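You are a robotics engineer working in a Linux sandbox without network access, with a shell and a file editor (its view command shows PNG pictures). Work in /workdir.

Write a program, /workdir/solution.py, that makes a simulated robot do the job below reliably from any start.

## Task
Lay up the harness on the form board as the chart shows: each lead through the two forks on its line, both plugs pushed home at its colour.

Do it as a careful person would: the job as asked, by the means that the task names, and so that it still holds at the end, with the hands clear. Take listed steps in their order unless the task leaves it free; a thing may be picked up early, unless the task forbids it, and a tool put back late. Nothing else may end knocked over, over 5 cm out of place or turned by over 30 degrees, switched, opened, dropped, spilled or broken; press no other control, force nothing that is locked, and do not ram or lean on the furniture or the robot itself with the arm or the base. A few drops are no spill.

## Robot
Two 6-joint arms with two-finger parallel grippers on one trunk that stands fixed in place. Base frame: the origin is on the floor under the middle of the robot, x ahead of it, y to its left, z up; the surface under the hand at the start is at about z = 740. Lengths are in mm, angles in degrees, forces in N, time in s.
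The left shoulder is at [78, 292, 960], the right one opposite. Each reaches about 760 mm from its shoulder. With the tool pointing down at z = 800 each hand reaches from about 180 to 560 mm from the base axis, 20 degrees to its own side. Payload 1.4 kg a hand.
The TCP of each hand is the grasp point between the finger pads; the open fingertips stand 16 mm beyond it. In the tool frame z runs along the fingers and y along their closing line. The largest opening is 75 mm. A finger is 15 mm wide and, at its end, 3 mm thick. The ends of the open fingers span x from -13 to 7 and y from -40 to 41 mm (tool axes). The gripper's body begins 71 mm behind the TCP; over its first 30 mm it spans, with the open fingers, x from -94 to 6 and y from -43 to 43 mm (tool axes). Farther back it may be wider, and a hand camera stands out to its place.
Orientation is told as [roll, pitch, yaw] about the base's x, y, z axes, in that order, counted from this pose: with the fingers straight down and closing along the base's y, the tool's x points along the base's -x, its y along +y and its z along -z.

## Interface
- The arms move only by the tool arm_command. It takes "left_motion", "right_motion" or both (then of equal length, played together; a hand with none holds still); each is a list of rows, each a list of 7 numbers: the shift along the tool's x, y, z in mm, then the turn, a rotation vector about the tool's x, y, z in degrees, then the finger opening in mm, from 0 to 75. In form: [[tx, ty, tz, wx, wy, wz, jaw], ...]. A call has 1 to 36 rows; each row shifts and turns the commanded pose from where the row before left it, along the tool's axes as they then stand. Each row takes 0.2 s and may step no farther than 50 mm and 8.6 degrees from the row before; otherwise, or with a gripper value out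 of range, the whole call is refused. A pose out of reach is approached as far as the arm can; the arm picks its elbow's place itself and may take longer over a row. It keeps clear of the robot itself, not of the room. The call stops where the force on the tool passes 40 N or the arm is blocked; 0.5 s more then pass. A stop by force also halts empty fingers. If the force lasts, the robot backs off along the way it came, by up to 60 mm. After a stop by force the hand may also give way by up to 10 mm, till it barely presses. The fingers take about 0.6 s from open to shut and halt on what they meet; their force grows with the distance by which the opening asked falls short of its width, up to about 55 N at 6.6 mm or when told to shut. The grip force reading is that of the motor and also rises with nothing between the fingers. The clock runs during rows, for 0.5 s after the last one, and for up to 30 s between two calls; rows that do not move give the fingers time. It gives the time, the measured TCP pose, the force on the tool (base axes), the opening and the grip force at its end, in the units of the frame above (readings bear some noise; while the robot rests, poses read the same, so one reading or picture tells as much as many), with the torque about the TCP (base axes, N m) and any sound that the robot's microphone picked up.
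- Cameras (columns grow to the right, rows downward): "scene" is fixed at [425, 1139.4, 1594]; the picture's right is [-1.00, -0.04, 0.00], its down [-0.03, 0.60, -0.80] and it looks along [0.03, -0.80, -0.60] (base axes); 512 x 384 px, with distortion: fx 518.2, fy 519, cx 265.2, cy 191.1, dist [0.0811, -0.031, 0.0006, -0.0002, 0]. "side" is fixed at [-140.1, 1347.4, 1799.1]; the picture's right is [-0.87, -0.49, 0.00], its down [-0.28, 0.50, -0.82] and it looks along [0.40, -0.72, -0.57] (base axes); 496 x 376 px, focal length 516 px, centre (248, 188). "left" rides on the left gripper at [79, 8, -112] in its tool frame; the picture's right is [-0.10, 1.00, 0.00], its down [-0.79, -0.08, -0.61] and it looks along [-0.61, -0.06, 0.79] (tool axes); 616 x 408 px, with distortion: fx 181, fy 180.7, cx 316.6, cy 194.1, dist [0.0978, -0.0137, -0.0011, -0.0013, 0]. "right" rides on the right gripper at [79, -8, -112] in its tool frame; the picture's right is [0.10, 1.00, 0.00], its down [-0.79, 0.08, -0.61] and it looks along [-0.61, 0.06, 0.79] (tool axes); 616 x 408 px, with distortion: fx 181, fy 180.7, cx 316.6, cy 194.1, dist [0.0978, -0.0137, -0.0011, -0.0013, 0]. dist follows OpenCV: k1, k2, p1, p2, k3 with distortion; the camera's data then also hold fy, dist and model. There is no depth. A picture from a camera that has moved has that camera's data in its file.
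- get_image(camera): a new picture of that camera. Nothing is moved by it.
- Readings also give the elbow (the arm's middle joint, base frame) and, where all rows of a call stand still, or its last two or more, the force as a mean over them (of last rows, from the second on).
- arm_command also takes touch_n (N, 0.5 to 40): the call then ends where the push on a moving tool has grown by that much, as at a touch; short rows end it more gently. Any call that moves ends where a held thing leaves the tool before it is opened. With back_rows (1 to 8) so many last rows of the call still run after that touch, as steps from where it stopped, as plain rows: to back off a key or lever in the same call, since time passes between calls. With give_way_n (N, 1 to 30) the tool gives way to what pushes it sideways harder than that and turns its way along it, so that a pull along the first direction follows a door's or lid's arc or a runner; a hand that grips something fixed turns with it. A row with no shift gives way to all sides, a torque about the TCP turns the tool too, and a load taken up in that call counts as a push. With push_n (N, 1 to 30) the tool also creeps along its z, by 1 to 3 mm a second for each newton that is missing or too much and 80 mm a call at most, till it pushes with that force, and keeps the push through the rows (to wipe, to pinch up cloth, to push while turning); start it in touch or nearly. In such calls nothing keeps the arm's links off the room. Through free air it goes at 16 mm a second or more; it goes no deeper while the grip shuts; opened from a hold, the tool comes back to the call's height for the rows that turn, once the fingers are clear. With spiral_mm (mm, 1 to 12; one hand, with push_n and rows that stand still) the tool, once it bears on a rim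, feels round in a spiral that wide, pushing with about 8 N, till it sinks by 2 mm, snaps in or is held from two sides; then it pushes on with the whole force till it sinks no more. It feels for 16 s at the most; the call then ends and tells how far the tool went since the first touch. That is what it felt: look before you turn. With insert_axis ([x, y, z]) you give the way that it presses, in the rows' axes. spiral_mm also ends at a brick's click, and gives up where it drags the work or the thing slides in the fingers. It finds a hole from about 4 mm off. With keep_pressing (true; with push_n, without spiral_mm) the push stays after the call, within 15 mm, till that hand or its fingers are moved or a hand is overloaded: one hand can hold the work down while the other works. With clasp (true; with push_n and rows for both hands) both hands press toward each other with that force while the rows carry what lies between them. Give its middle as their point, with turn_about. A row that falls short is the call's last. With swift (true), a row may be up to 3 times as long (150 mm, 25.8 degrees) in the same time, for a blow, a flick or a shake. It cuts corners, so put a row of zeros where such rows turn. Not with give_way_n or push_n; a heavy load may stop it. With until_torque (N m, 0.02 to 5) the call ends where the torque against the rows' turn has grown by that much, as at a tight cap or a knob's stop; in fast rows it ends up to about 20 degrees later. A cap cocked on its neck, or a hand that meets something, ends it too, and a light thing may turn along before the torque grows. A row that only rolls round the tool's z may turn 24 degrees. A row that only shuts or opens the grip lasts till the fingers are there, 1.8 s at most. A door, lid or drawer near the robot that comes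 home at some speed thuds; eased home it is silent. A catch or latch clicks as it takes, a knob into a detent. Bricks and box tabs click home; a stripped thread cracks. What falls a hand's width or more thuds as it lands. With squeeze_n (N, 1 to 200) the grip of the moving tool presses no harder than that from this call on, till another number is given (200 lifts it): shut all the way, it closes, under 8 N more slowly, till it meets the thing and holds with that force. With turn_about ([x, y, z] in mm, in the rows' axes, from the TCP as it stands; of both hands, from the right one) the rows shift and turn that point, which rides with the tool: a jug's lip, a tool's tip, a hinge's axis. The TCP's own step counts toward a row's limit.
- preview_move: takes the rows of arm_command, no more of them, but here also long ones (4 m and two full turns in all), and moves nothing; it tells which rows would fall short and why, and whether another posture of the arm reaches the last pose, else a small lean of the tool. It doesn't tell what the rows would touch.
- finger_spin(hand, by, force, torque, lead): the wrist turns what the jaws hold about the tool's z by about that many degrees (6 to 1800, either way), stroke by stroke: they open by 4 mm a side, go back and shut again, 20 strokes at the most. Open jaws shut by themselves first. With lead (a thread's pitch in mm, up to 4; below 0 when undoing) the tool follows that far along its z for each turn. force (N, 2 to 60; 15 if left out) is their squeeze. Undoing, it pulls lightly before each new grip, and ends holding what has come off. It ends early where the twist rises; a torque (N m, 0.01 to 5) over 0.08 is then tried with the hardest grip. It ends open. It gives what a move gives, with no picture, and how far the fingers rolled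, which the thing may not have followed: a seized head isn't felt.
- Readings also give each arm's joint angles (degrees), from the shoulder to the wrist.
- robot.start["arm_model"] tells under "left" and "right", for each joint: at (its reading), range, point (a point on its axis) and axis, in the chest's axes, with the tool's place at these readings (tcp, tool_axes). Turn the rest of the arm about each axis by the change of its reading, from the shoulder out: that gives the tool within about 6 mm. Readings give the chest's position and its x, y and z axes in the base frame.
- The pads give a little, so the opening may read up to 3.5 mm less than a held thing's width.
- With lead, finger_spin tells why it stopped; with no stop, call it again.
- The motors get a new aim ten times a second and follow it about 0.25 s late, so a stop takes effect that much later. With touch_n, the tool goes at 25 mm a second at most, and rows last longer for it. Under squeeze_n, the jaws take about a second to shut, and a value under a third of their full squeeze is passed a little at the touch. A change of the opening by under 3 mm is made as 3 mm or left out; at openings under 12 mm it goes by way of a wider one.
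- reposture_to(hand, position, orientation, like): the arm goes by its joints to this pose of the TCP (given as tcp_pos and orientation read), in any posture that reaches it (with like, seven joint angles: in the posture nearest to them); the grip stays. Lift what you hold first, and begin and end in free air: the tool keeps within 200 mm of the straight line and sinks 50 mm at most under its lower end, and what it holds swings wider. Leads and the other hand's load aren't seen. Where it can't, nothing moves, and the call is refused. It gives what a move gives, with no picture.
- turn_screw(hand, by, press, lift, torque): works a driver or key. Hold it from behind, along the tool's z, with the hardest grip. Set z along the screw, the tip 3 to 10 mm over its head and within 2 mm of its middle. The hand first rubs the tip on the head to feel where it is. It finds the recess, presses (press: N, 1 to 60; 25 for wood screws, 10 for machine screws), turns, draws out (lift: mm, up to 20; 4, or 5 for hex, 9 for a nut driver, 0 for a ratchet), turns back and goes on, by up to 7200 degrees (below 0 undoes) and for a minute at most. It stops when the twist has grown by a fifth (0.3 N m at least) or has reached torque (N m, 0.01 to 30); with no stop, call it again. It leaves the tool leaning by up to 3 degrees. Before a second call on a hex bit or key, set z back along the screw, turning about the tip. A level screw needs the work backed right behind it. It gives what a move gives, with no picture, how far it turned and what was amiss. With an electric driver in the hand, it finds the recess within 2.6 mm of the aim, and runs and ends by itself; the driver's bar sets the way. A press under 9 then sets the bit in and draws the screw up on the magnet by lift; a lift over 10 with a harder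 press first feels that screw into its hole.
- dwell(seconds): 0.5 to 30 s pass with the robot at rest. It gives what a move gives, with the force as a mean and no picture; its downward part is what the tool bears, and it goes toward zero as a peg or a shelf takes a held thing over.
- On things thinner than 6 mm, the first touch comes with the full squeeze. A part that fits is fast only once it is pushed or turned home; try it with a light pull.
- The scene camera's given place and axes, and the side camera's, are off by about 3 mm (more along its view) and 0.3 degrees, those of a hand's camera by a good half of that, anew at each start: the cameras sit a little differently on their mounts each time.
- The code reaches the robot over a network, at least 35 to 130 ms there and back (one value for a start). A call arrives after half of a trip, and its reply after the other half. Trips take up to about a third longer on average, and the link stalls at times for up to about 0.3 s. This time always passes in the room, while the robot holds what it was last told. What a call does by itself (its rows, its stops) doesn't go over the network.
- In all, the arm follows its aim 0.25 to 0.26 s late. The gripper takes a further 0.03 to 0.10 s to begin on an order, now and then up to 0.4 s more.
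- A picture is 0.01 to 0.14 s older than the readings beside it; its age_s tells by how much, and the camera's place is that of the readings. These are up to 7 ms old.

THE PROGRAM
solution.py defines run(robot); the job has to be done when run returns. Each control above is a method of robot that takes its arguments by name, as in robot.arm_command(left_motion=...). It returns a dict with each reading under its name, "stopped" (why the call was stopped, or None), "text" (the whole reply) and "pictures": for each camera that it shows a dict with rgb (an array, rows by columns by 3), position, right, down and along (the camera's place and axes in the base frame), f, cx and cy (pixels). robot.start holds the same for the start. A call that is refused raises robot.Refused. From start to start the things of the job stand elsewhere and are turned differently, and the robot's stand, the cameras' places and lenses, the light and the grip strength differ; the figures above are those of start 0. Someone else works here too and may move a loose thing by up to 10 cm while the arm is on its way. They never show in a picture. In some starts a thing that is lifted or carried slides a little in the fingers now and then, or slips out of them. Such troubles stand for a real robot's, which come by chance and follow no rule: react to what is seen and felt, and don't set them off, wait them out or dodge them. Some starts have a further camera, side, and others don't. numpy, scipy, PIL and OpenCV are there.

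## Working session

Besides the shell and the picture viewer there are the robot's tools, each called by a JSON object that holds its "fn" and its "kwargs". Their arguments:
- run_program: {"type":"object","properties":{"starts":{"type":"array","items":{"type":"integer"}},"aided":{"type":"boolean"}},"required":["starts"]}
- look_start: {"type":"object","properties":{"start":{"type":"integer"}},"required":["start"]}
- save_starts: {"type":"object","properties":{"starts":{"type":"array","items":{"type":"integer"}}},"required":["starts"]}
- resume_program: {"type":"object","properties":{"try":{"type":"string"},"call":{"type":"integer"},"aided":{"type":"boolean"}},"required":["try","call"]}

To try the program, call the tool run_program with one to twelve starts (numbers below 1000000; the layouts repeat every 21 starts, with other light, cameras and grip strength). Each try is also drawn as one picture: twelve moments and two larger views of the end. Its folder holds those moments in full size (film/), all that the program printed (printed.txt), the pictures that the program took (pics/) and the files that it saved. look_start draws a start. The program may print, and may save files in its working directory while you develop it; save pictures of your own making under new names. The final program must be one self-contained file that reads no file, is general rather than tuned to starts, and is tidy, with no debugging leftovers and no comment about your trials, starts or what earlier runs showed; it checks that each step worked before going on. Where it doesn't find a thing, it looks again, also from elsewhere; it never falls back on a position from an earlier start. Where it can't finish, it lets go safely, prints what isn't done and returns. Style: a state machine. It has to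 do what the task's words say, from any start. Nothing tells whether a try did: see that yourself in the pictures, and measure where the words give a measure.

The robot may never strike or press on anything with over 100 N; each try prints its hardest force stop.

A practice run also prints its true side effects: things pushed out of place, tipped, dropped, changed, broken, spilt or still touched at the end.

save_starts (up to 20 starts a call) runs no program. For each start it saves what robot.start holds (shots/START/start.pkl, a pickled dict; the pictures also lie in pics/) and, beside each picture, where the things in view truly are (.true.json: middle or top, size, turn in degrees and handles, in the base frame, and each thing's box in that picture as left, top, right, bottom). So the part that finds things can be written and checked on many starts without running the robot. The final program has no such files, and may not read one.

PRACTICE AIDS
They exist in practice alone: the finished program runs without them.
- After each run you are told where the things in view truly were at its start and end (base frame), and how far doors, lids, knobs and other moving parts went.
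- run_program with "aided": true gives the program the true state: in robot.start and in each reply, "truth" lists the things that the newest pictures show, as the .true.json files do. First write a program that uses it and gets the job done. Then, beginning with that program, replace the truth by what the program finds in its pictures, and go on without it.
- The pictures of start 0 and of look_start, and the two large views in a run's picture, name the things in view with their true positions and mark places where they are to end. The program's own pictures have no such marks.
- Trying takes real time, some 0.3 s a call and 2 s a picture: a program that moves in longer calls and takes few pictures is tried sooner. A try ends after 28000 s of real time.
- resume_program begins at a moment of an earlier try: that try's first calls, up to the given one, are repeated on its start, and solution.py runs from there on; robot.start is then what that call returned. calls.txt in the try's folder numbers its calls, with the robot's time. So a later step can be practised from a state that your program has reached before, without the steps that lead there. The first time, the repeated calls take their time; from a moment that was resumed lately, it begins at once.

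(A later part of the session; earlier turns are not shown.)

```bash
cd /workdir; grep -v ' ~ ' runs/046_start36/trace.txt | cut -c1-170 | awk '/next_lead/{c++} c>=3' | head -150
```

```text
186 STATE  next_lead green
186 STATE  locate blue
190 found bA [679.5  34.7 747.5] -10.0 False
190 found bB [ 634.7 -571.8  747.5] 170.0 False
190 STATE  pick blue
190 plan bB False -30/0
192 sight bB (106, 130) 0.95  err [-0.9  1.4  1.6] y-1 p2 0.6
194 sight bB (55, 59) 0.93  err [-0.9  1.7  2.4] y-1 p1 0.4
195 low bB [ 1.2  0.8 -0.9]
199 shut bB (13, 13) 0.90 boot [3.8 0.  9.9] [-32.    2.3   2.4] w 7.2 err [-0.3  0.1  1.8] y-1 p1 [-2.6  1.3  1.8]
199 plan bA False 40/0
201 sight bA (104, 140) 0.95  err [0.7 0.9 0.1] y-0 p-1 0.3
203 sight bA (62, 82) 0.90  err [1.3 0.1 0.1] y-1 p-1 0.4
206 STATE  pick blue
206 plan bA False 40/-10
208 sight bA (79, 119) 0.90  err [ 1.3 -0.9 -0.9] y-1 p-1 0.4
211 STATE  pick blue
211 plan bA False 40/-10
211 STATE  hoist blue
214 hang bB
216 hang bB
217 hold bB (0, 0) 0.45 boot [3.8 0.  9.9] [-32.    2.3   2.4] w 6.8 err [12.6 -5.5 -3.8] y-179 p-3
220 hold bB (132, 156) 0.95 boot [4.9 0.  9.9] [-32.1   5.2   1.2] w 6.8 err [ 0.6 -1.   3.3] y1 p3
224 STATE  locate blue
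228 found bA [368.9 180.6 747.5] -10.0 False
228 STATE  pick blue
228 plan bA True 0/0
230 sight bA (254, 312) 1.00  err [-0.9  0.4  0.9] y0 p-1 0.3
230 STATE  pick blue
230 plan bA True 0/0
232 sight bA (183, 224) 1.00  err [-1.2  0.7  1.1] y1 p-0 0.2
235 STATE  pick blue
235 plan bA False 0/0
237 sight bA (176, 215) 1.00  err [-1.3  0.7  1. ] y1 p-1 0.2
240 STATE  pick blue
240 plan bA False 0/0
242 sight bA (176, 201) 0.98  err [-1.3  0.7  0.6] y1 p-1 0.2
245 STATE  pick blue
245 plan bA False 0/0
247 sight bA (177, 216) 1.00  err [-1.3  0.6  0.5] y1 p-2 0.2
250 STATE  pick blue
250 plan bA False 0/0
250 plan bB True -5/0
252 sight bB (162, 201) 0.82  err [-0.3 -0.4  0.3] y-1 p1 0.2
254 low bB [-0.6 -0.2 -1. ]
258 shut bB (135, 214) 0.88 boot [3.7 0.2 6.8] [-4.5  2.1 -0.6] w 7.2 err [-0.1 -1.6  1.9] y-0 p2 [-1.8  0.9  1.6]
258 STATE  hoist blue
261 hang bB
262 hang bB
263 hold bB (0, 0) 0.43 boot [3.7 0.2 6.8] [-4.5  2.1 -0.6] w 6.8 err [16.1 -6.5 -2.8] y-177 p-2
266 hold bB (122, 154) 0.79 boot [3.4 0.  6.8] [-4.8  1.7 -0.3] w 6.8 err [ 0.9 -0.3  1.1] y-1 p1
267 STATE  locate blue
270 found bA [351.9 188.6 747.5] -10.0 False
270 STATE  pick blue
270 plan bA True 0/0
272 sight bA (260, 319) 0.95  err [-0.2 -0.1  0.9] y-0 p-0 0.3
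272 STATE  pick blue
272 plan bA True 0/0
274 sight bA (169, 196) 1.00  err [-0.6  0.1  1.4] y-0 p-0 0.2
277 STATE  pick blue
277 plan bA False 0/0
279 sight bA (163, 182) 1.00  err [-0.6  0.4  1.3] y-0 p-1 0.2
282 STATE  pick blue
282 plan bA False 0/0
284 sight bA (163, 183) 1.00  err [-0.6  0.7  0.9] y-0 p-2 0.2
287 STATE  pick blue
287 plan bA False 0/0
289 sight bA (153, 182) 1.00  err [-0.6  0.8  1. ] y0 p-1 0.2
292 STATE  pick blue
292 plan bA False 0/0
292 STATE  hoist blue
295 hang bB
296 hang bB
297 hold bB (0, 0) 0.43 boot [3.4 0.  6.8] [-4.8  1.7 -0.3] w 6.8 err [15.1 -6.5 -1.8] y-177 p-2
300 hold bB (134, 155) 0.79 boot [ 3.5 -0.3  6.8] [-4.9  1.4  0.2] w 6.8 err [ 0.6 -0.2  1.2] y-1 p1
301 STATE  locate blue
304 found bA [351.9 185.6 747.5] 0.0 False
304 STATE  pick blue
304 plan bA True 0/0
306 sight bA (214, 260) 1.00  err [-0.4 -0.3  0.7] y0 p-0 0.3
308 sight bA (157, 182) 1.00  err [-0.8  0.1  1.3] y1 p-1 0.2
311 STATE  pick blue
311 plan bA True 0/0
313 sight bA (158, 182) 1.00  err [-0.9  0.4  0.8] y0 p-1 0.2
316 STATE  pick blue
316 plan bA False 0/0
318 sight bA (162, 183) 1.00  err [-0.9  0.4  0.5] y1 p-1 0.2
321 STATE  pick blue
321 plan bA False 0/0
323 sight bA (155, 175) 1.00  err [-0.8  0.5  0.5] y1 p-1 0.2
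326 STATE  pick blue
326 plan bA False 0/0
328 sight bA (158, 180) 1.00  err [-0.8  0.5  0.9] y1 p-1 0.2
331 STATE  pick blue
331 plan bA False 0/0
331 STATE  hoist blue
334 hang bB
335 hang bB
336 hold bB (0, 0) 0.45 boot [ 3.5 -0.3  6.8] [-4.9  1.4  0.2] w 6.8 err [15.4 -6.2 -1.7] y-176 p-2
339 hold bB (134, 154) 0.69 boot [ 3.9 -0.4  6.8] [-4.9  2.1  0.4] w 6.8 err [ 0.7 -0.7  1.4] y-1 p1
340 STATE  locate blue
343 found bA [352.4 183.1 747.5] 0.0 False
343 STATE  pick blue
343 plan bA True 0/0
345 sight bA (220, 261) 1.00  err [-0.5  0.2  0.7] y0 p-0 0.3
347 sight bA (164, 191) 1.00  err [-1.1  0.5  1.1] y0 p-0 0.2
350 STATE  pick blue
350 plan bA True 0/0
352 sight bA (155, 180) 1.00  err [-1.1  0.8  0.7] y0 p-1 0.2
355 STATE  pick blue
355 plan bA False 0/0
357 sight bA (157, 180) 0.91  err [-1.  -0.2  0.7] y1 p-2 0.2
360 STATE  pick blue
360 plan bA False 0/0
362 sight bA (154, 182) 1.00  err [-0.9 -0.1  0.7] y0 p-1 0.2
365 STATE  pick blue
365 plan bA False 0/0
367 sight bA (163, 187) 1.00  err [-1.   0.   0.8] y1 p-2 0.2
370 STATE  pick blue
370 plan bA False 0/0
370 STATE  hoist blue
373 hang bB
374 hang bB
375 hold bB (0, 0) 0.45 boot [ 3.9 -0.4  6.8] [-4.9  2.1  0.4] w 5.4 err [13.3 -3.8 -0.5] y178 p2
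378 hold bB (129, 154) 0.98 boot [10.3  0.3  6.6] [-14.5   8.9   2. ] w 4.3 err [ 0.7 -0.1  1.3] y2 p1
379 STATE  locate blue
382 found bA [351.4 183.1 747.5] -20.0 False
382 STATE  pick blue
382 plan bA True 0/0
384 sight bA (311, 365) 0.98  err [-0.2  0.8  0.8] y1 p-0 0.3
384 STATE  pick blue
384 plan bA True 0/0
386 sight bA (154, 173) 1.00  err [-0.3  0.8  1. ] y1 p-0 0.2
389 STATE  pick blue
389 plan bA False 0/0
391 sight bA (148, 174) 0.98  err [-0.2 -0.1  0.8] y1 p-1 0.2
394 STATE  pick blue
394 plan bA False 0/0
396 sight bA (154, 175) 1.00  err [-0.2 -0.3  0.6] y1 p-1 0.2
399 STATE  pick blue
399 plan bA False 0/0
401 sight bA (151, 172) 0.95  err [-0.2 -0.3  0.5] y1 p-1 0.2
404 STATE  pick blue
404 plan bA False 0/0
404 STATE  hoist blue
407 hang bB
408 hang bB
409 hold bB (0, 0) 0.33 boot [10.3  0.3  6.6] [-14.5   8.9   2. ] w 2.9 err [14.4 -6.6 -3.2] y171 p-3
412 hold bB (127, 155) 0.81 boot [10.8  0.9  6.4] [-12.7   3.8  -0.2] w 2.9 err [-0.3 -0.   2. ] y1 p-1
413 STATE  give_up_lead blue
```

View /workdir/runs/046_start36/film.png

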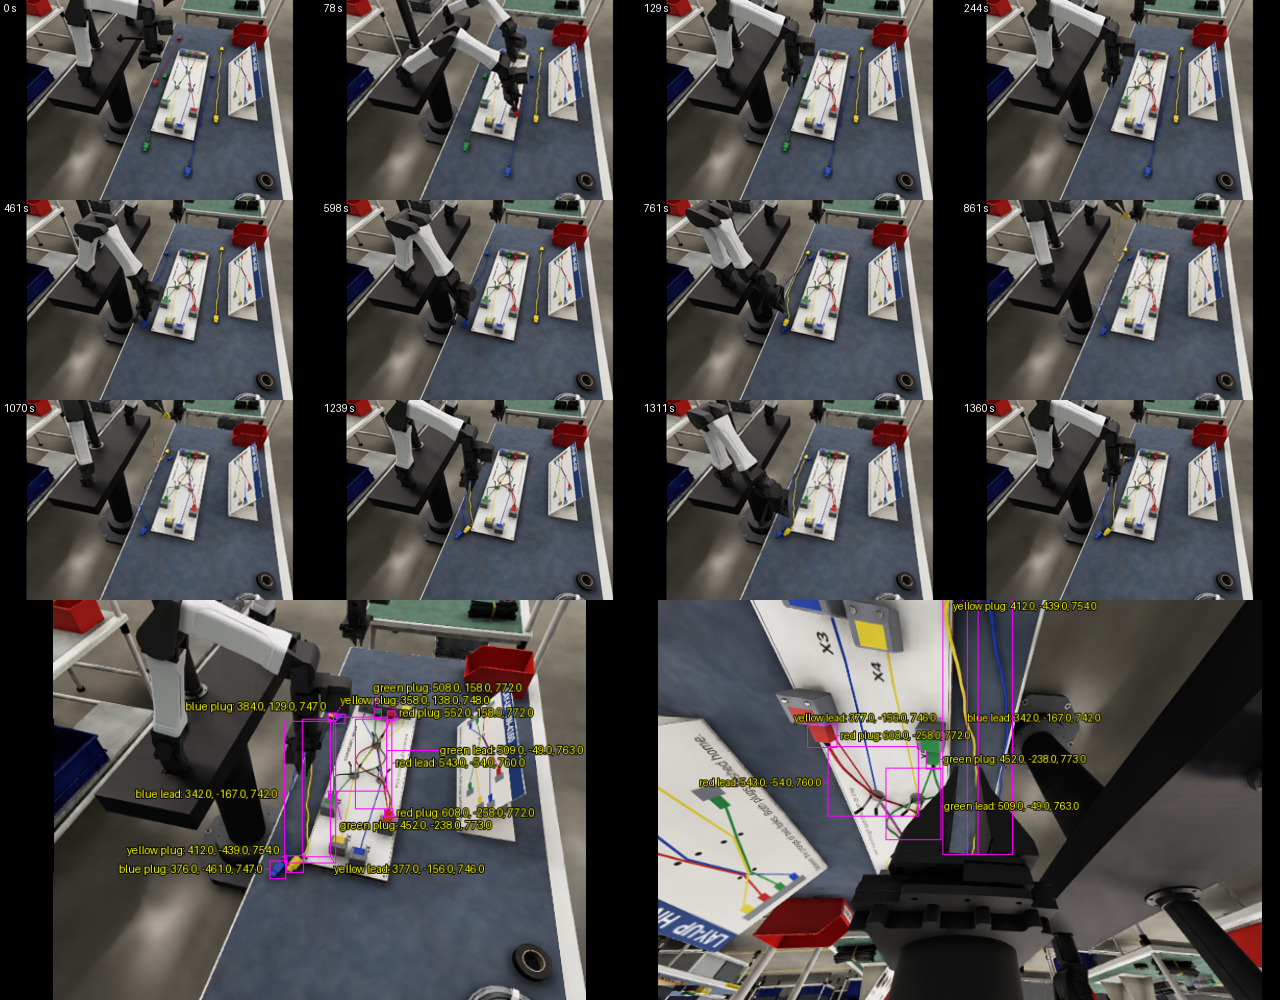

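```bash
cd /workdir && cat dev/calls.py; sed -n '/^228 found/,/^240 STATE/p' runs/046_start36/trace.txt | cut -c1-200; python3 dev/calls.py 046_start36 left 228 240; grep -n '#' runs/046_start36/trace.txt | head
```

```text
import pickle,sys,numpy as np
np.set_printoptions(precision=1,suppress=True,linewidth=200)
L=pickle.load(open(f'/workdir/runs/{sys.argv[1]}/log.pkl','rb')); side=sys.argv[2]
for n in range(int(sys.argv[3]),int(sys.argv[4])+1):
    name,kw,r=L[n-1]
    if 'time' not in r: continue
    m=kw.get(side+'_motion')
    print(n,name,len(m) if m else kw.get('camera',''),'t',r['time'],'p',np.array(r[side+'_tcp_pos']),'o',np.array(r[side+'_orientation']),'q',np.delete(r[side+'_joint angles'],2),'F',np.array(r[side+'_contact_force']),'w',r[side+'_gripper_width'],(r['stopped'] or '')[:60])
    if len(sys.argv)>5 and m and str(n) in sys.argv[5:]: print(np.array(m))
228 found bA [368.9 180.6 747.5] -10.0 False
228 STATE  pick blue
228 plan bA True 0/0
229 ~ left sag [-1.  -0.5 -0.9  2.   2.   1.3]
230 sight bA (254, 312) 1.00  err [-0.9  0.4  0.9] y0 p-1 0.3
230 STATE  pick blue
230 plan bA True 0/0
231 ~ left sag [-1.4 -0.5 -0.8  2.   2.   1.4]
232 sight bA (183, 224) 1.00  err [-1.2  0.7  1.1] y1 p-0 0.2
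233 ~ left sag [-1.7 -0.7 -0.5  2.   2.   1.3]
234 ~ left sag [-1.8 -0.8 -0.5  2.   2.   1.3]
235 ~ left sag [-1.8 -0.9 -0.4  2.   2.   1.3]
235 STATE  pick blue
235 plan bA False 0/0
236 ~ left sag [-1.8 -0.9 -0.6  2.   2.   1.3]
237 sight bA (176, 215) 1.00  err [-1.3  0.7  1. ] y1 p-1 0.2
238 ~ left sag [-1.8 -0.8 -0.4  2.   2.   1.3]
239 ~ left sag [-1.8 -0.9 -0.2  2.   2.   1.2]
240 ~ left sag [-1.7 -0.9 -0.3  2.   2.   1.2]
240 STATE  pick blue
229 arm_command 9 t 325.9 p [362.4 151.  826.7] o [  1.9  -4.6 -98. ] q [ 31.4  23.1 112.5  40.8  86.5 -66.4] F [-0.9  0.3  1. ] w 15.8 
231 arm_command 6 t 328.0 p [367.3 144.3 776. ] o [  1.   -5.  -84.3] q [ 31.1  32.5 111.6  32.2  86.6 -53.1] F [-0.5  0.5  0.2] w 15.8 
233 arm_command 4 t 329.7 p [367.8 146.3 770.7] o [  0.8  -4.8 -83.2] q [ 30.7  33.4 111.6  31.4  86.7 -52.3] F [0.2 0.3 1.2] w 15.8 
234 arm_command 4 t 331.1 p [366.9 148.7 770.1] o [  0.7  -4.7 -83. ] q [ 30.4  33.3 112.   31.3  86.7 -52.4] F [ 0.2  0.  -0.7] w 15.8 
235 arm_command 3 t 332.3 p [367.4 149.9 770.8] o [  0.7  -4.7 -82.9] q [ 30.3  33.2 112.   31.4  86.7 -52.5] F [ 0.4 -0.1 -0.3] w 15.8 
236 arm_command 3 t 333.6 p [365.7 151.  774.9] o [  0.6  -4.7 -82.8] q [ 30.2  32.4 112.3  32.1  86.6 -52.4] F [ 1.6 -0.4 -1.1] w 15.8 
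238 arm_command 3 t 335.0 p [369.8 149.  773.3] o [  1.   -5.  -82.4] q [ 30.1  33.  111.6  31.6  86.7 -52.1] F [-0.5  0.1  0.9] w 15.8 
239 arm_command 4 t 336.4 p [368.4 150.3 770.8] o [  0.7  -4.9 -82.1] q [ 30.   33.3 111.8  31.4  86.6 -52. ] F [0.3 0.2 0.6] w 15.8 
240 arm_command 3 t 337.6 p [366.3 152.2 771.1] o [  0.4  -4.6 -82.1] q [ 29.9  33.  112.3  31.5  86.6 -52. ] F [ 0.8 -1.1 -0.2] w 15.8 
87:   # 79 stopped in row 7 (right hand): the arm was blocked; the commanded pose is now the measured one [] snap
176:   # 165 stopped in row 10 (right hand): the arm was blocked; the commanded pose is now the measured one [] snap
981:   # 844 stopped in row 7 (right hand): the held thing left the tool; the commanded pose is now the measured one [] None
```

```bash
cd /workdir && grep -n 'left sag' runs/046_start36/trace.txt | awk -F: '{print $2}' | awk '$1>150 && $1<232' | cut -c1-100; python3 dev/calls.py 046_start36 left 199 216
```

```text
172 ~ left sag [-1.5 -0.2 -0.5  2.   2.   0.1]
178 ~ left sag [-1.6  1.2 -2.   2.   2.   0.4]
180 ~ left sag [-1.8  1.3 -1.8  2.   2.   0.2]
182 ~ left sag [-1.9  1.5 -1.7  2.   2.  -0.5]
184 ~ left sag [-1.8  1.8 -2.   2.   2.  -0.3]
186 ~ left sag [-1.1  0.7 -2.   2.   2.   1.1]
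200 ~ left sag [-1.5  0.6 -0.9  2.   2.  -0.1]
202 ~ left sag [-1.9 -0.6  1.9  1.   2.  -0.6]
204 ~ left sag [-2.  -1.9  2.  -0.4  2.  -1.1]
205 ~ left sag [-2.  -2.   2.  -1.3  2.  -1.5]
206 ~ left sag [-2.  -2.   2.  -0.8  2.  -1.6]
207 ~ left sag [-2.  -1.4  2.   0.4  2.  -1.8]
209 ~ left sag [-2.  -0.8  2.   1.   2.  -1.7]
210 ~ left sag [-2.  -0.8  2.   1.   2.  -1.8]
211 ~ left sag [-2.  -0.9  2.   0.9  2.  -1.8]
212 ~ left sag [-1.2 -1.  -0.2  2.   2.   0.5]
229 ~ left sag [-1.  -0.5 -0.9  2.   2.   1.3]
231 ~ left sag [-1.4 -0.5 -0.8  2.   2.   1.4]
200 arm_command 14 t 260.5 p [660.5  -0.9 842.6] o [  43.3   -7.3 -105.2] q [ 31.7  69.   42.1  25.4  96.1 -73. ] F [ 1.5 -2.2  0.7] w 15.8 
202 arm_command 6 t 262.5 p [660.5 -10.3 784.9] o [  41.8   -6.2 -100.5] q [ 33.3  83.1  26.   29.8 100.6 -68.8] F [-2.9  2.9  1.2] w 15.8 
204 arm_command 4 t 264.2 p [657.1  -6.1 767.7] o [  39.8   -5.  -100.6] q [ 33.2  86.7  21.3  33.2 100.6 -69.3] F [-1.4  0.6  0.6] w 15.8 
205 arm_command 3 t 265.4 p [666.   -9.8 787. ] o [  42.5   -6.  -100.9] q [ 33.1  85.5  20.9  31.8 100.6 -69.5] F [ 0.7 -1.6 -0.3] w 15.8 
206 arm_command 4 t 266.9 p [669.8 -11.6 794.1] o [  44.1   -6.2 -101.3] q [ 33.1  83.7  24.   28.9 100.7 -70. ] F [ 2.1 -1.5  0.3] w 15.8 
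207 arm_command 4 t 268.6 p [668.1  -9.2 800.9] o [  44.9  -13.3 -108.4] q [ 30.3  72.4  45.8  15.4  89.2 -72.3] F [ 0.8 -1.4 -1.3] w 15.8 
209 arm_command 7 t 270.9 p [665.4  -7.5 791.3] o [  43.6  -12.8 -108.3] q [ 30.3  73.3  45.5  16.2  89.2 -72.5] F [0.4 0.5 1.1] w 15.8 
210 arm_command 5 t 272.5 p [660.7  -5.2 779.4] o [  41.8  -12.5 -107.7] q [ 30.3  74.3  45.1  17.3  89.3 -72.3] F [-0.7  1.   0.8] w 15.8 
211 arm_command 3 t 273.7 p [658.3  -3.9 773.5] o [  41.   -12.4 -107.5] q [ 30.3  74.6  45.3  17.6  89.3 -72.3] F [ 1.5  0.  -0.8] w 15.8 
212 arm_command 17 t 278.0 p [393.5 306.9 909.8] o [  0.5  -4.3 -89.3] q [  4.2  14.9 103.2  61.1  85.8 -85.1] F [ 1.9 -1.2  0.6] w 15.8 
213 arm_command  t 285.8 p [393.2 307.2 909.7] o [  0.5  -4.3 -89.3] q [  4.1  14.8 103.2  61.1  85.8 -85.1] F [ 1.  -0.1 -1.3] w 15.8 
214 arm_command  t 290.2 p [393.  307.4 909.7] o [  0.4  -4.3 -89.3] q [  4.1  14.8 103.3  61.1  85.8 -85.1] F [ 1.1 -0.8  0.2] w 15.8 
215 arm_command  t 298.0 p [392.8 307.9 909.6] o [  0.4  -4.3 -89.3] q [  4.1  14.8 103.3  61.1  85.8 -85.1] F [ 1.2  0.4 -0.3] w 15.8 
216 arm_command  t 299.8 p [392.7 307.9 909.6] o [  0.4  -4.3 -89.2] q [  4.1  14.8 103.3  61.1  85.8 -85.1] F [ 1.  -0.1  0.4] w 15.8 
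```

```bash
cd /workdir && sed -n '/^14[0-9] /,/^186 /p' runs/046_start36/trace.txt | cut -c1-150 | tail -n +1 | head -60; sed -n '/^7[0-9] /,/^10[0-9] /p' runs/046_start36/trace.txt | cut -c1-150 | head -50
```

```text
140 nose gA (165, 173) 0.88  err [ 0.8  0.1 -1.6] y-0 p-1 TRUE [-0.4 -3.8  3.3] p3 [ 0.5 -3.7  1.1] -3.9 [  1.1 -47.7  -0.1] [ 2.3 -0.1 11. ] 6.8
140 sweep gA
142 nose gA (160, 171) 0.83  err [ 0.7 -0.4 -1.7] y-1 p-3 TRUE [-0.4  2.1 -0.3] p4 [ 0.6  1.8 -3.3] 2.4 [  0.8 -42.2  -4. ] [ 2.1 -0.2 10.9] 6.8
142 work gA
144 nose gA (161, 168) 0.90  err [ 0.7 -0.5 -0.6] y-1 p1 TRUE [-0.4  6.2 -0.2] p2 [ 0.7  5.7 -0.4] 5.7 [  0.8 -38.3  -2.7] [ 2.1 -0.3 10.9] 6.8
145 push gA 28 snap [ 1.7 -2.6 -0.8]
146 nose gA (170, 177) 0.96  err [ 0.4 -0.2 -0.5] y-1 p3 TRUE [ 0.  12.2  0. ] p0 [ 0.7 11.9  0.7] 11.9 [  0.2 -32.   -1.5] [ 2.5 -0.3 11. ] 6.8
146 STATE  plug_in green
147 ~ right sag [ 0.2  0.  -0.2 -0.5 -0.   0. ]
148 hold gB (138, 164) 0.86 boot [2.8 0.3 6.6] [-1.8  0.9  0.4] w 6.8 err [ 0.4 -0.9  1.5] y-0 p1
149 ~ right sag [-0.  -0.2 -0.2 -0.5 -0.2 -0.2]
150 nose gB (143, 172) 0.86  err [-0.  -0.6  1.3] y-0 p0 TRUE [  3.  -11.2  -5. ] p0 [  3.1 -10.6  -3.6] -9.9 [  3.  -54.6  -3.7] [2.7 0.2 6.6] 6.8
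152 nose gB (132, 154) 0.76  err [ 0.4 -0.9  2.4] y0 p1 TRUE [-3.  -6.2  1. ] p0 [-3.4 -5.3  3.6] -9.9 [ -3.3 -49.3   3.2] [2.8 0.2 6.7] 6.8
154 nose gB (134, 162) 0.86  err [-0.1 -0.9  2.2] y0 p0 TRUE [-1.  -5.2 -2. ] p0 [-1.  -4.3  0.3] -4.4 [ -0.8 -48.3   0.2] [2.8 0.4 6.7] 6.8
154 sweep gB
156 nose gB (127, 148) 0.92  err [-0.2 -0.8  2.3] y-0 p-0 TRUE [ 2.  -0.3 -2.3] p4 [ 2.2  0.6 -0.1] -9.9 [  2.2 -43.4  -2.9] [2.9 0.4 6.7] 6.8
156 sweep gB
158 nose gB (133, 161) 0.88  err [ 0.2 -0.5  1.2] y0 p-2 TRUE [1.  1.7 0.5] p6 [0.7 2.2 0.9] 2.0 [  0.9 -41.6  -2.3] [2.8 0.4 6.8] 6.8
158 work gB
160 nose gB (125, 149) 0.93  err [-0.4 -0.9  2.1] y-0 p0 TRUE [-0.4  3.7  0.1] p5 [0.2 4.6 2.3] 3.9 [  0.6 -39.2  -1.7] [3.4 0.4 6.8] 6.8
160 work gB
162 nose gB (130, 154) 0.96  err [ 0.1 -1.1  1.7] y-0 p-2 TRUE [-0.   5.7  0.1] p5 [-0.1  6.8  1.2] 6.5 [ -0.1 -37.1  -1.5] [3.8 0.4 6.8] 6.8
163 push gB 28 - [-1.   3.   0.5]
164 nose gB (131, 154) 0.95  err [-0.5 -1.2  1.1] y1 p-1 TRUE [-0.4  7.7  0.7] p4 [-0.2  9.   1.5] 8.6 [  1.  -34.9  -1. ] [3.9 0.5 6.8] 6.8
   # 165 stopped in row 10 (right hand): the arm was blocked; the commanded pose is now the measured one [] snap
166 push gB 33 snap [-0.6  1.4 -0.8]
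167 nose gB (126, 154) 0.75  err [-0.1 -1.1  2.9] y1 p1 TRUE [-0.  11.8 -0.2] p2 [-0.1 12.9  3.3] 11.9 [  0.3 -31.    0.7] [3.9 0.4 6.8] 6.8
167 STATE  release green
171 STATE  inspect_plugs green
172 ~ left sag [-1.5 -0.2 -0.5  2.   2.   0.1]
173 seated gA (186, 201) 1.00  err [ 0.3 -0.1 -0. ] y-1 p0 0.0
175 ~ right sag [-0.1 -0.   0.1 -0.1 -0.1  0.1]
176 seated gB (134, 157) 1.00  err [-0.5  0.1 -1. ] y-0 p3 0.4
176 STATE  inspect_forks green
177 ~ right sag [-0.   0.1  0.1 -0.  -0.1  0.2]
178 ~ left sag [-1.6  1.2 -2.   2.   2.   0.4]
179 survey gA (279, 309) 0.00  err [ 0.  -0.2  0. ] y0 p0
180 ~ left sag [-1.8  1.3 -1.8  2.   2.   0.2]
181 survey gA (158, 183) 0.00  err [ 0.  -0.2  0. ] y0 p0
182 ~ left sag [-1.9  1.5 -1.7  2.   2.  -0.5]
183 survey gA (154, 186) 0.00  err [ 0.  -0.2  0. ] y0 p0
184 ~ left sag [-1.8  1.8 -2.   2.   2.  -0.3]
185 survey gA (212, 236) 0.00  err [ 0.  -0.2  0. ] y0 p0
186 ~ left sag [-1.1  0.7 -2.   2.   2.   1.1]
70 hold rB (113, 135) 0.67 boot [ 3.6  0.  10.4] [-18.1   3.9   0.6] w 7.2 err [-0.1 -1.2  2.3] y-1 p2
71 ~ right sag [-0.  -0.1  0.3 -0.2  0.1  0.1]
72 nose rB (109, 133) 0.81  err [-0.5 -1.1  2.6] y-1 p2 TRUE [ -1.4 -14.2  -2.8] p-2 [ -0.7 -13.1   0.7] -9.9 [ -0.4 -57.1   0.5] [ 3.8  0.4 10.4] 7.2
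74 nose rB (98, 122) 0.88  err [-0.4 -1.8  2.9] y-1 p4 TRUE [ 0.6 -6.2 -5.8] p-2 [ 1.3 -4.4 -1.3] -4.1 [  1.5 -48.4  -2.7] [ 4.3  0.4 10.4] 7.2
74 sweep rB
76 nose rB (97, 121) 0.85  err [-0.9 -1.9  2.6] y-2 p3 TRUE [ 0.2  0.8 -0.4] p-1 [1.7 2.7 3.5] 1.5 [  2.  -41.3   1.8] [ 4.2  0.3 10.4] 6.8
76 work rB
78 nose rB (95, 119) 0.92  err [-0.8 -2.   3. ] y-2 p3 TRUE [-0.4  5.8 -0.2] p2 [1.1 7.7 4.2] 6.2 [  0.5 -36.2   0.2] [ 4.3  0.2 10.5] 6.8
   # 79 stopped in row 7 (right hand): the arm was blocked; the commanded pose is now the measured one [] snap
80 push rB 28 snap [-0.4  1.8 -0.8]
81 nose rB (89, 111) 0.95  err [-0.6 -1.8  3.4] y-0 p6 TRUE [-0.  11.8  0.4] p1 [ 0.8 13.4  6.5] 11.1 [  0.5 -30.3   0.9] [ 4.9  0.3 10.4] 6.8
81 STATE  release red
85 STATE  inspect_plugs red
86 ~ left sag [-0.6 -0.1 -0.5  0.8  0.8 -0. ]
87 seated rA (177, 183) 1.00  err [ 0.3  0.1 -0. ] y-1 p0 -0.2
89 ~ right sag [ 0.1 -0.1 -0.1 -0.1  0.1  0.2]
90 seated rB (138, 164) 0.96  err [ 0.2  0.3 -1. ] y-1 p2 0.6
90 STATE  inspect_forks red
91 ~ right sag [-0.   0.1 -0.2  0.1  0.   0. ]
92 ~ left sag [-0.7  0.5 -1.   1.6  1.   0. ]
93 survey rA (279, 298) 0.00  err [-0.  -0.2  0. ] y0 p0
94 ~ left sag [-0.9  0.5 -0.8  1.5  1.2 -0.1]
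95 survey rA (171, 192) 0.00  err [-0.  -0.2  0. ] y0 p0
96 ~ left sag [-0.9  0.7 -0.6  1.3  1.1 -0.5]
97 survey rA (140, 162) 0.00  err [-0.  -0.2  0. ] y0 p0
98 ~ left sag [-0.9  0.7 -1.2  1.8  0.9 -0.3]
99 survey rA (207, 229) 0.00  err [-0.  -0.2  0. ] y0 p0
100 ~ left sag [-0.6  0.1 -1.2  2.   1.5  0.4]
```

```bash
cd /workdir && for s in 60 32 47 25 28; do echo == $s; grep '#' runs/046_start$s/trace.txt | cut -c1-150; grep -c ' 2\. ' <(grep ' ~ ' runs/046_start$s/trace.txt); grep STATE runs/046_start$s/trace.txt | awk '{printf "%s:%s ",$1,($3=="next_lead"?"\n"$3:$3)}' | sed 's/inspect_/i_/g' ; echo; done; grep rank runs/046*/trace.txt | awk '$NF>0'
```

```text
== 60
   # 68 stopped in row 7 (left hand): the arm was blocked; the commanded pose is now the measured one [] snap
   # 85 stopped in row 7 (right hand): the arm was blocked; the commanded pose is now the measured one [] snap
   # 113 None ['left hand out of reach, approached as far as the arm can: row 13 (row 13: the arm would meet the other arm; short by 17.0 mm and 1.0 d
   # 116 None ['left hand out of reach, approached as far as the arm can: row 1 (row 1: the arm would meet the other arm; short by 6.0 mm and 1.0 degr
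   # 119 None ['left hand out of reach, approached as far as the arm can: row 1 (row 1: the arm would meet the other arm; short by 5.0 mm and 0.0 degr
   # 122 None ['left hand out of reach, approached as far as the arm can: row 1 (row 1: the arm would meet the other arm; short by 4.0 mm and 0.0 degr
   # 125 None ['left hand out of reach, approached as far as the arm can: row 1 (row 1: the arm would meet the other arm; short by 4.0 mm and 0.0 degr
   # 323 stopped in row 10 (left hand): the arm was blocked; the commanded pose is now the measured one [] None
   # 326 stopped in row 9 (left hand): the arm was blocked; the commanded pose is now the measured one [] None
   # 329 stopped in row 7 (left hand): the arm was blocked; the commanded pose is now the measured one ['left hand out of reach, approached as far as 
   # 596 stopped in row 2 (right hand): the force on the tool passed its limit at 40 N (the readings are from after the stop); the commanded pose is n
   # 660 stopped in row 6 (left hand): the force on the tool passed its limit at 40 N (the readings are from after the stop); the commanded pose is no
   # 746 stopped in row 8 (left hand): the arm was blocked; the commanded pose is now the measured one [] snap
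   # 780 None [] pop
   # 796 stopped in row 7 (left hand): the arm was blocked; the commanded pose is now the measured one [] snap
   # 837 None [] pop
   # 844 None ['left hand out of reach, approached as far as the arm can: row 7 (row 7: the arm would meet the other arm; short by 11.0 mm and 3.0 deg
   # 848 None ['right hand out of reach, approached as far as the arm can: row 1 (row 1: the arm would meet the other arm; short by 6.0 mm and 0.0 deg
   # 854 None ['right hand out of reach, approached as far as the arm can: row 1 (row 1: the arm would meet the other arm; short by 4.0 mm and 1.0 deg
   # 859 None ['left hand out of reach, approached as far as the arm can: row 1 (row 1: the arm would meet the other arm; short by 5.0 mm and 1.0 degr
   # 863 None ['right hand out of reach, approached as far as the arm can: row 1 (row 1: the arm would meet the other arm; short by 6.0 mm and 0.0 deg
   # 871 None ['left hand out of reach, approached as far as the arm can: row 1 (row 1: the arm would meet the other arm; short by 4.0 mm and 1.0 degr
   # 875 None ['right hand out of reach, approached as far as the arm can: row 2 (row 2: the arm would meet the other arm; short by 6.0 mm and 0.0 deg
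   # 926 stopped in row 8 (left hand): the arm was blocked; the commanded pose is now the measured one [] snap
   # 978 None [] pop
   # 998 None [] pop
   # 1020 stopped in row 6 (left hand): the arm was blocked; the commanded pose is now the measured one [] snap
   # 1073 None [] pop
   # 1095 None [] pop
80
0:find_the_board 0:calibrate 8:survey 21:
next_lead 21:locate 26:pick 48:lift 51:lay 57:plug_in 70:plug_in 87:release 91:i_plugs 98:i_forks 108:
next_lead 108:locate 112:pick 114:pick 117:pick 120:pick 123:pick 126:pick 136:hoist 149:locate 153:pick 164:pick 172:lift 175:lay 180:plug_in 192:plug_in 204:release 208:i_plugs 212:i_forks 222:
next_lead 222:locate 226:pick 228:pick 231:pick 242:pick 250:hoist 263:locate 267:pick 286:pick 294:lift 297:lay 302:plug_in 351:plug_in 396:release 400:i_plugs 405:i_forks 415:
next_lead 415:locate 419:pick 428:pick 444:pick 444:hoist 453:locate 456:pick 458:pick 463:pick 475:pick 480:pick 485:pick 485:hoist 494:locate 497:pick 504:pick 509:pick 514:pick 519:pick 524:pick 524:hoist 533:locate 536:pick 543:pick 548:pick 553:pick 558:pick 563:pick 563:hoist 573:locate 576:pick 590:pick 597:pick 607:lift 610:set_down 617:pick 627:lift 630:lay 635:plug_in 698:take_stock 701:locate 709:pick 720:lift 723:lay 728:plug_in 748:give_up_lead 755:
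next_lead 755:i_plugs 781:plug_in 798:release 800:i_plugs 805:i_forks 805:
next_lead 805:i_plugs 809:
next_lead 809:i_plugs 813:
next_lead 813:i_plugs 815:take_stock 838:locate 841:pick 841:hoist 845:take_stock 849:locate 852:pick 852:hoist 860:take_stock 864:locate 867:pick 867:hoist 872:take_stock 876:locate 879:pick 879:hoist 890:locate 893:pick 895:pick 905:lift 908:lay 913:plug_in 928:plug_in 940:release 944:i_plugs 949:i_forks 959:take_stock 999:lift 1002:lay 1007:plug_in 1022:plug_in 1034:release 1038:i_plugs 1043:i_forks 1053:take_stock 1096:lift 1099:lay 1104:plug_in 1186:take_stock 1188:lift 1191:set_down 1198:pick 1206:lift 1209:lay 1214:give_up_lead 1220:
next_lead 1220:finish 
== 32
   # 71 stopped in row 7 (left hand): the arm was blocked; the commanded pose is now the measured one [] snap
   # 94 stopped in row 6 (right hand): the arm was blocked; the commanded pose is now the measured one [] pop
   # 131 None ['right hand out of reach, approached as far as the arm can: row 4 (row 4: the arm would meet the other arm; short by 3.0 mm and 2.0 deg
   # 134 None ['right hand out of reach, approached as far as the arm can: row 1 (row 1: the arm would meet the other arm; short by 10.0 mm and 2.0 de
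   # 171 stopped in row 3 (right hand): the arm was blocked (hand on something outside); the commanded pose is now the measured one ['right hand out o
   # 264 None [] thud
   # 509 stopped in row 7 (left hand): the arm was blocked; the commanded pose is now the measured one [] snap
2
0:find_the_board 0:calibrate 8:survey 21:
next_lead 21:locate 25:pick 44:lift 47:lay 52:plug_in 73:plug_in 173:take_stock 180:locate 183:pick 183:hoist 194:locate 205:pick 205:hoist 216:locate 219:pick 219:hoist 228:locate 231:pick 233:pick 233:hoist 242:locate 245:pick 247:pick 247:hoist 256:locate 259:pick 261:pick 261:hoist 270:locate 273:pick 284:pick 286:pick 286:hoist 296:locate 299:pick 299:hoist 308:locate 311:pick 311:hoist 320:locate 323:pick 323:hoist 332:locate 335:pick 335:hoist 344:give_up_lead 348:
next_lead 348:locate 352:pick 372:lift 375:lay 380:plug_in 398:plug_in 412:release 416:i_plugs 420:i_forks 430:
next_lead 430:locate 440:pick 452:pick 462:pick 469:lift 472:set_down 479:pick 481:pick 489:lift 493:lay 498:plug_in 511:plug_in 525:release 529:i_plugs 534:i_forks 544:
next_lead 544:locate 548:pick 557:hoist 566:locate 569:pick 571:pick 571:hoist 580:locate 583:pick 586:pick 586:hoist 596:locate 599:pick 601:pick 601:hoist 610:locate 613:pick 615:pick 615:hoist 624:locate 627:pick 629:pick 629:hoist 639:locate 642:pick 644:pick 644:hoist 653:locate 656:pick 658:pick 658:hoist 667:locate 670:pick 672:pick 672:hoist 681:locate 684:pick 684:hoist 693:locate 696:pick 698:pick 698:hoist 707:locate 710:pick 712:pick 712:give_up_lead 716:
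next_lead 716:i_plugs 720:
next_lead 720:i_plugs 724:
next_lead 724:finish 
== 47
   # 70 stopped in row 7 (left hand): the arm was blocked; the commanded pose is now the measured one [] snap
   # 83 stopped in row 7 (right hand): the arm was blocked; the commanded pose is now the measured one [] snap
   # 110 None ['left hand out of reach, approached as far as the arm can: row 13 (row 13: the arm would meet the other arm; short by 4.0 mm and 0.0 de
   # 113 None ['left hand out of reach, approached as far as the arm can: row 2 (row 2: the arm would meet the other arm; short by 6.0 mm and 0.0 degr
   # 189 stopped in row 10 (right hand): the arm was blocked; the commanded pose is now the measured one [] snap
   # 269 stopped in row 1 (left hand): the force on the tool passed its limit at 40 N (the readings are from after the stop); the commanded pose is no
   # 311 stopped in row 7 (left hand): the arm was blocked; the commanded pose is now the measured one [] snap
   # 398 stopped in row 11 (left hand): the arm was blocked (hand on something outside); the commanded pose is now the measured one [] None
   # 469 stopped in row 8 (right hand): the arm was blocked; the commanded pose is now the measured one [] snap
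25
0:find_the_board 0:calibrate 8:survey 22:
next_lead 22:locate 26:pick 38:pick 46:lift 50:lay 55:plug_in 72:plug_in 85:release 89:i_plugs 95:i_forks 105:
next_lead 105:locate 109:pick 111:pick 114:pick 133:lift 136:set_down 143:pick 145:pick 152:lift 155:lay 160:plug_in 174:plug_in 191:release 195:i_plugs 200:i_forks 210:
next_lead 210:locate 214:pick 225:hoist 237:locate 241:pick 255:pick 260:pick 271:lift 275:set_down 282:pick 290:lift 293:lay 298:plug_in 313:plug_in 347:release 351:i_plugs 356:i_forks 366:
next_lead 366:locate 370:pick 391:pick 403:pick 403:hoist 416:locate 420:pick 437:lift 440:lay 446:plug_in 458:plug_in 471:release 475:i_plugs 480:i_forks 490:
next_lead 490:i_plugs 494:
next_lead 494:i_plugs 498:
next_lead 498:i_plugs 502:
next_lead 502:i_plugs 506:
next_lead 506:finish 
== 25
   # 66 stopped in row 8 (left hand): the arm was blocked; the commanded pose is now the measured one [] snap
   # 87 stopped in row 6 (right hand): the arm was blocked; the commanded pose is now the measured one [] snap
   # 190 stopped in row 10 (right hand): the arm was blocked; the commanded pose is now the measured one [] None
   # 193 stopped in row 9 (right hand): the arm was blocked; the commanded pose is now the measured one [] snap
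   # 286 None ['right hand out of reach, approached as far as the arm can: row 17 (row 17: the arm would meet the other arm; short by 8.0 mm and 2.0 d
   # 290 None ['left hand out of reach, approached as far as the arm can: row 2 (row 2: the arm would meet the other arm; short by 8.0 mm and 1.0 degr
   # 296 None ['left hand out of reach, approached as far as the arm can: row 1 (row 1: the arm would meet the other arm; short by 5.0 mm and 2.0 degr
   # 299 None ['left hand out of reach, approached as far as the arm can: row 1 (row 1: the arm would meet the other arm; short by 4.0 mm and 1.0 degr
   # 364 stopped in row 7 (left hand): the arm was blocked; the commanded pose is now the measured one [] snap
   # 508 stopped in row 7 (right hand): the arm was blocked; the commanded pose is now the measured one [] snap
39
0:find_the_board 0:calibrate 8:survey 21:
next_lead 21:locate 25:pick 45:lift 48:lay 53:plug_in 68:plug_in 89:release 93:i_plugs 99:i_forks 109:
next_lead 109:locate 113:pick 131:lift 135:lay 140:plug_in 177:plug_in 195:release 199:i_plugs 204:i_forks 214:
next_lead 214:locate 218:pick 240:lift 243:set_down 253:pick 263:pick 268:pick 273:pick 278:pick 283:pick 283:hoist 287:take_stock 291:locate 294:pick 294:hoist 309:locate 312:pick 315:pick 323:lift 326:set_down 333:pick 341:lift 344:lay 349:plug_in 366:plug_in 380:release 384:i_plugs 389:i_forks 399:
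next_lead 399:locate 403:pick 424:lift 427:set_down 437:pick 439:pick 455:lift 458:lay 464:plug_in 478:plug_in 510:release 514:i_plugs 519:i_forks 529:
next_lead 529:i_plugs 533:
next_lead 533:i_plugs 537:
next_lead 537:i_plugs 541:
next_lead 541:i_plugs 545:
next_lead 545:finish 
== 28
   # 92 stopped in row 7 (left hand): the arm was blocked; the commanded pose is now the measured one [] snap
   # 105 stopped in row 7 (right hand): the arm was blocked; the commanded pose is now the measured one [] snap
   # 297 stopped in row 7 (left hand): the arm was blocked; the commanded pose is now the measured one [] snap
   # 460 stopped in row 7 (right hand): the arm was blocked; the commanded pose is now the measured one [] None
   # 463 stopped in row 8 (right hand): the arm was blocked; the commanded pose is now the measured one [] snap
   # 502 None [] pop
   # 525 None [] pop
   # 566 stopped in row 8 (right hand): the arm was blocked; the commanded pose is now the measured one [] snap
27
0:find_the_board 0:calibrate 9:survey 23:
next_lead 23:locate 27:pick 41:pick 62:pick 71:lift 74:lay 80:plug_in 94:plug_in 108:release 112:i_plugs 118:i_forks 129:
next_lead 129:locate 133:pick 135:pick 154:lift 158:lay 163:plug_in 177:plug_in 193:release 197:i_plugs 202:i_forks 212:
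next_lead 212:locate 217:pick 238:pick 240:pick 240:hoist 252:locate 257:pick 274:lift 279:lay 284:plug_in 299:plug_in 334:release 338:i_plugs 344:i_forks 354:
next_lead 354:locate 358:pick 367:hoist 379:locate 383:pick 402:lift 405:set_down 412:pick 420:lift 424:lay 429:plug_in 444:plug_in 465:release 469:i_plugs 474:i_forks 484:take_stock 526:lift 529:lay 534:plug_in 551:plug_in 568:release 572:i_plugs 578:i_forks 588:
next_lead 588:i_plugs 594:
next_lead 594:i_plugs 599:
next_lead 599:i_plugs 603:
next_lead 603:i_plugs 608:
next_lead 608:finish 
runs/046_start32/trace.txt:21 rank  blue 559 0.0 69.0
runs/046_start35/trace.txt:21 rank  yellow 606 0.0 10.5
```

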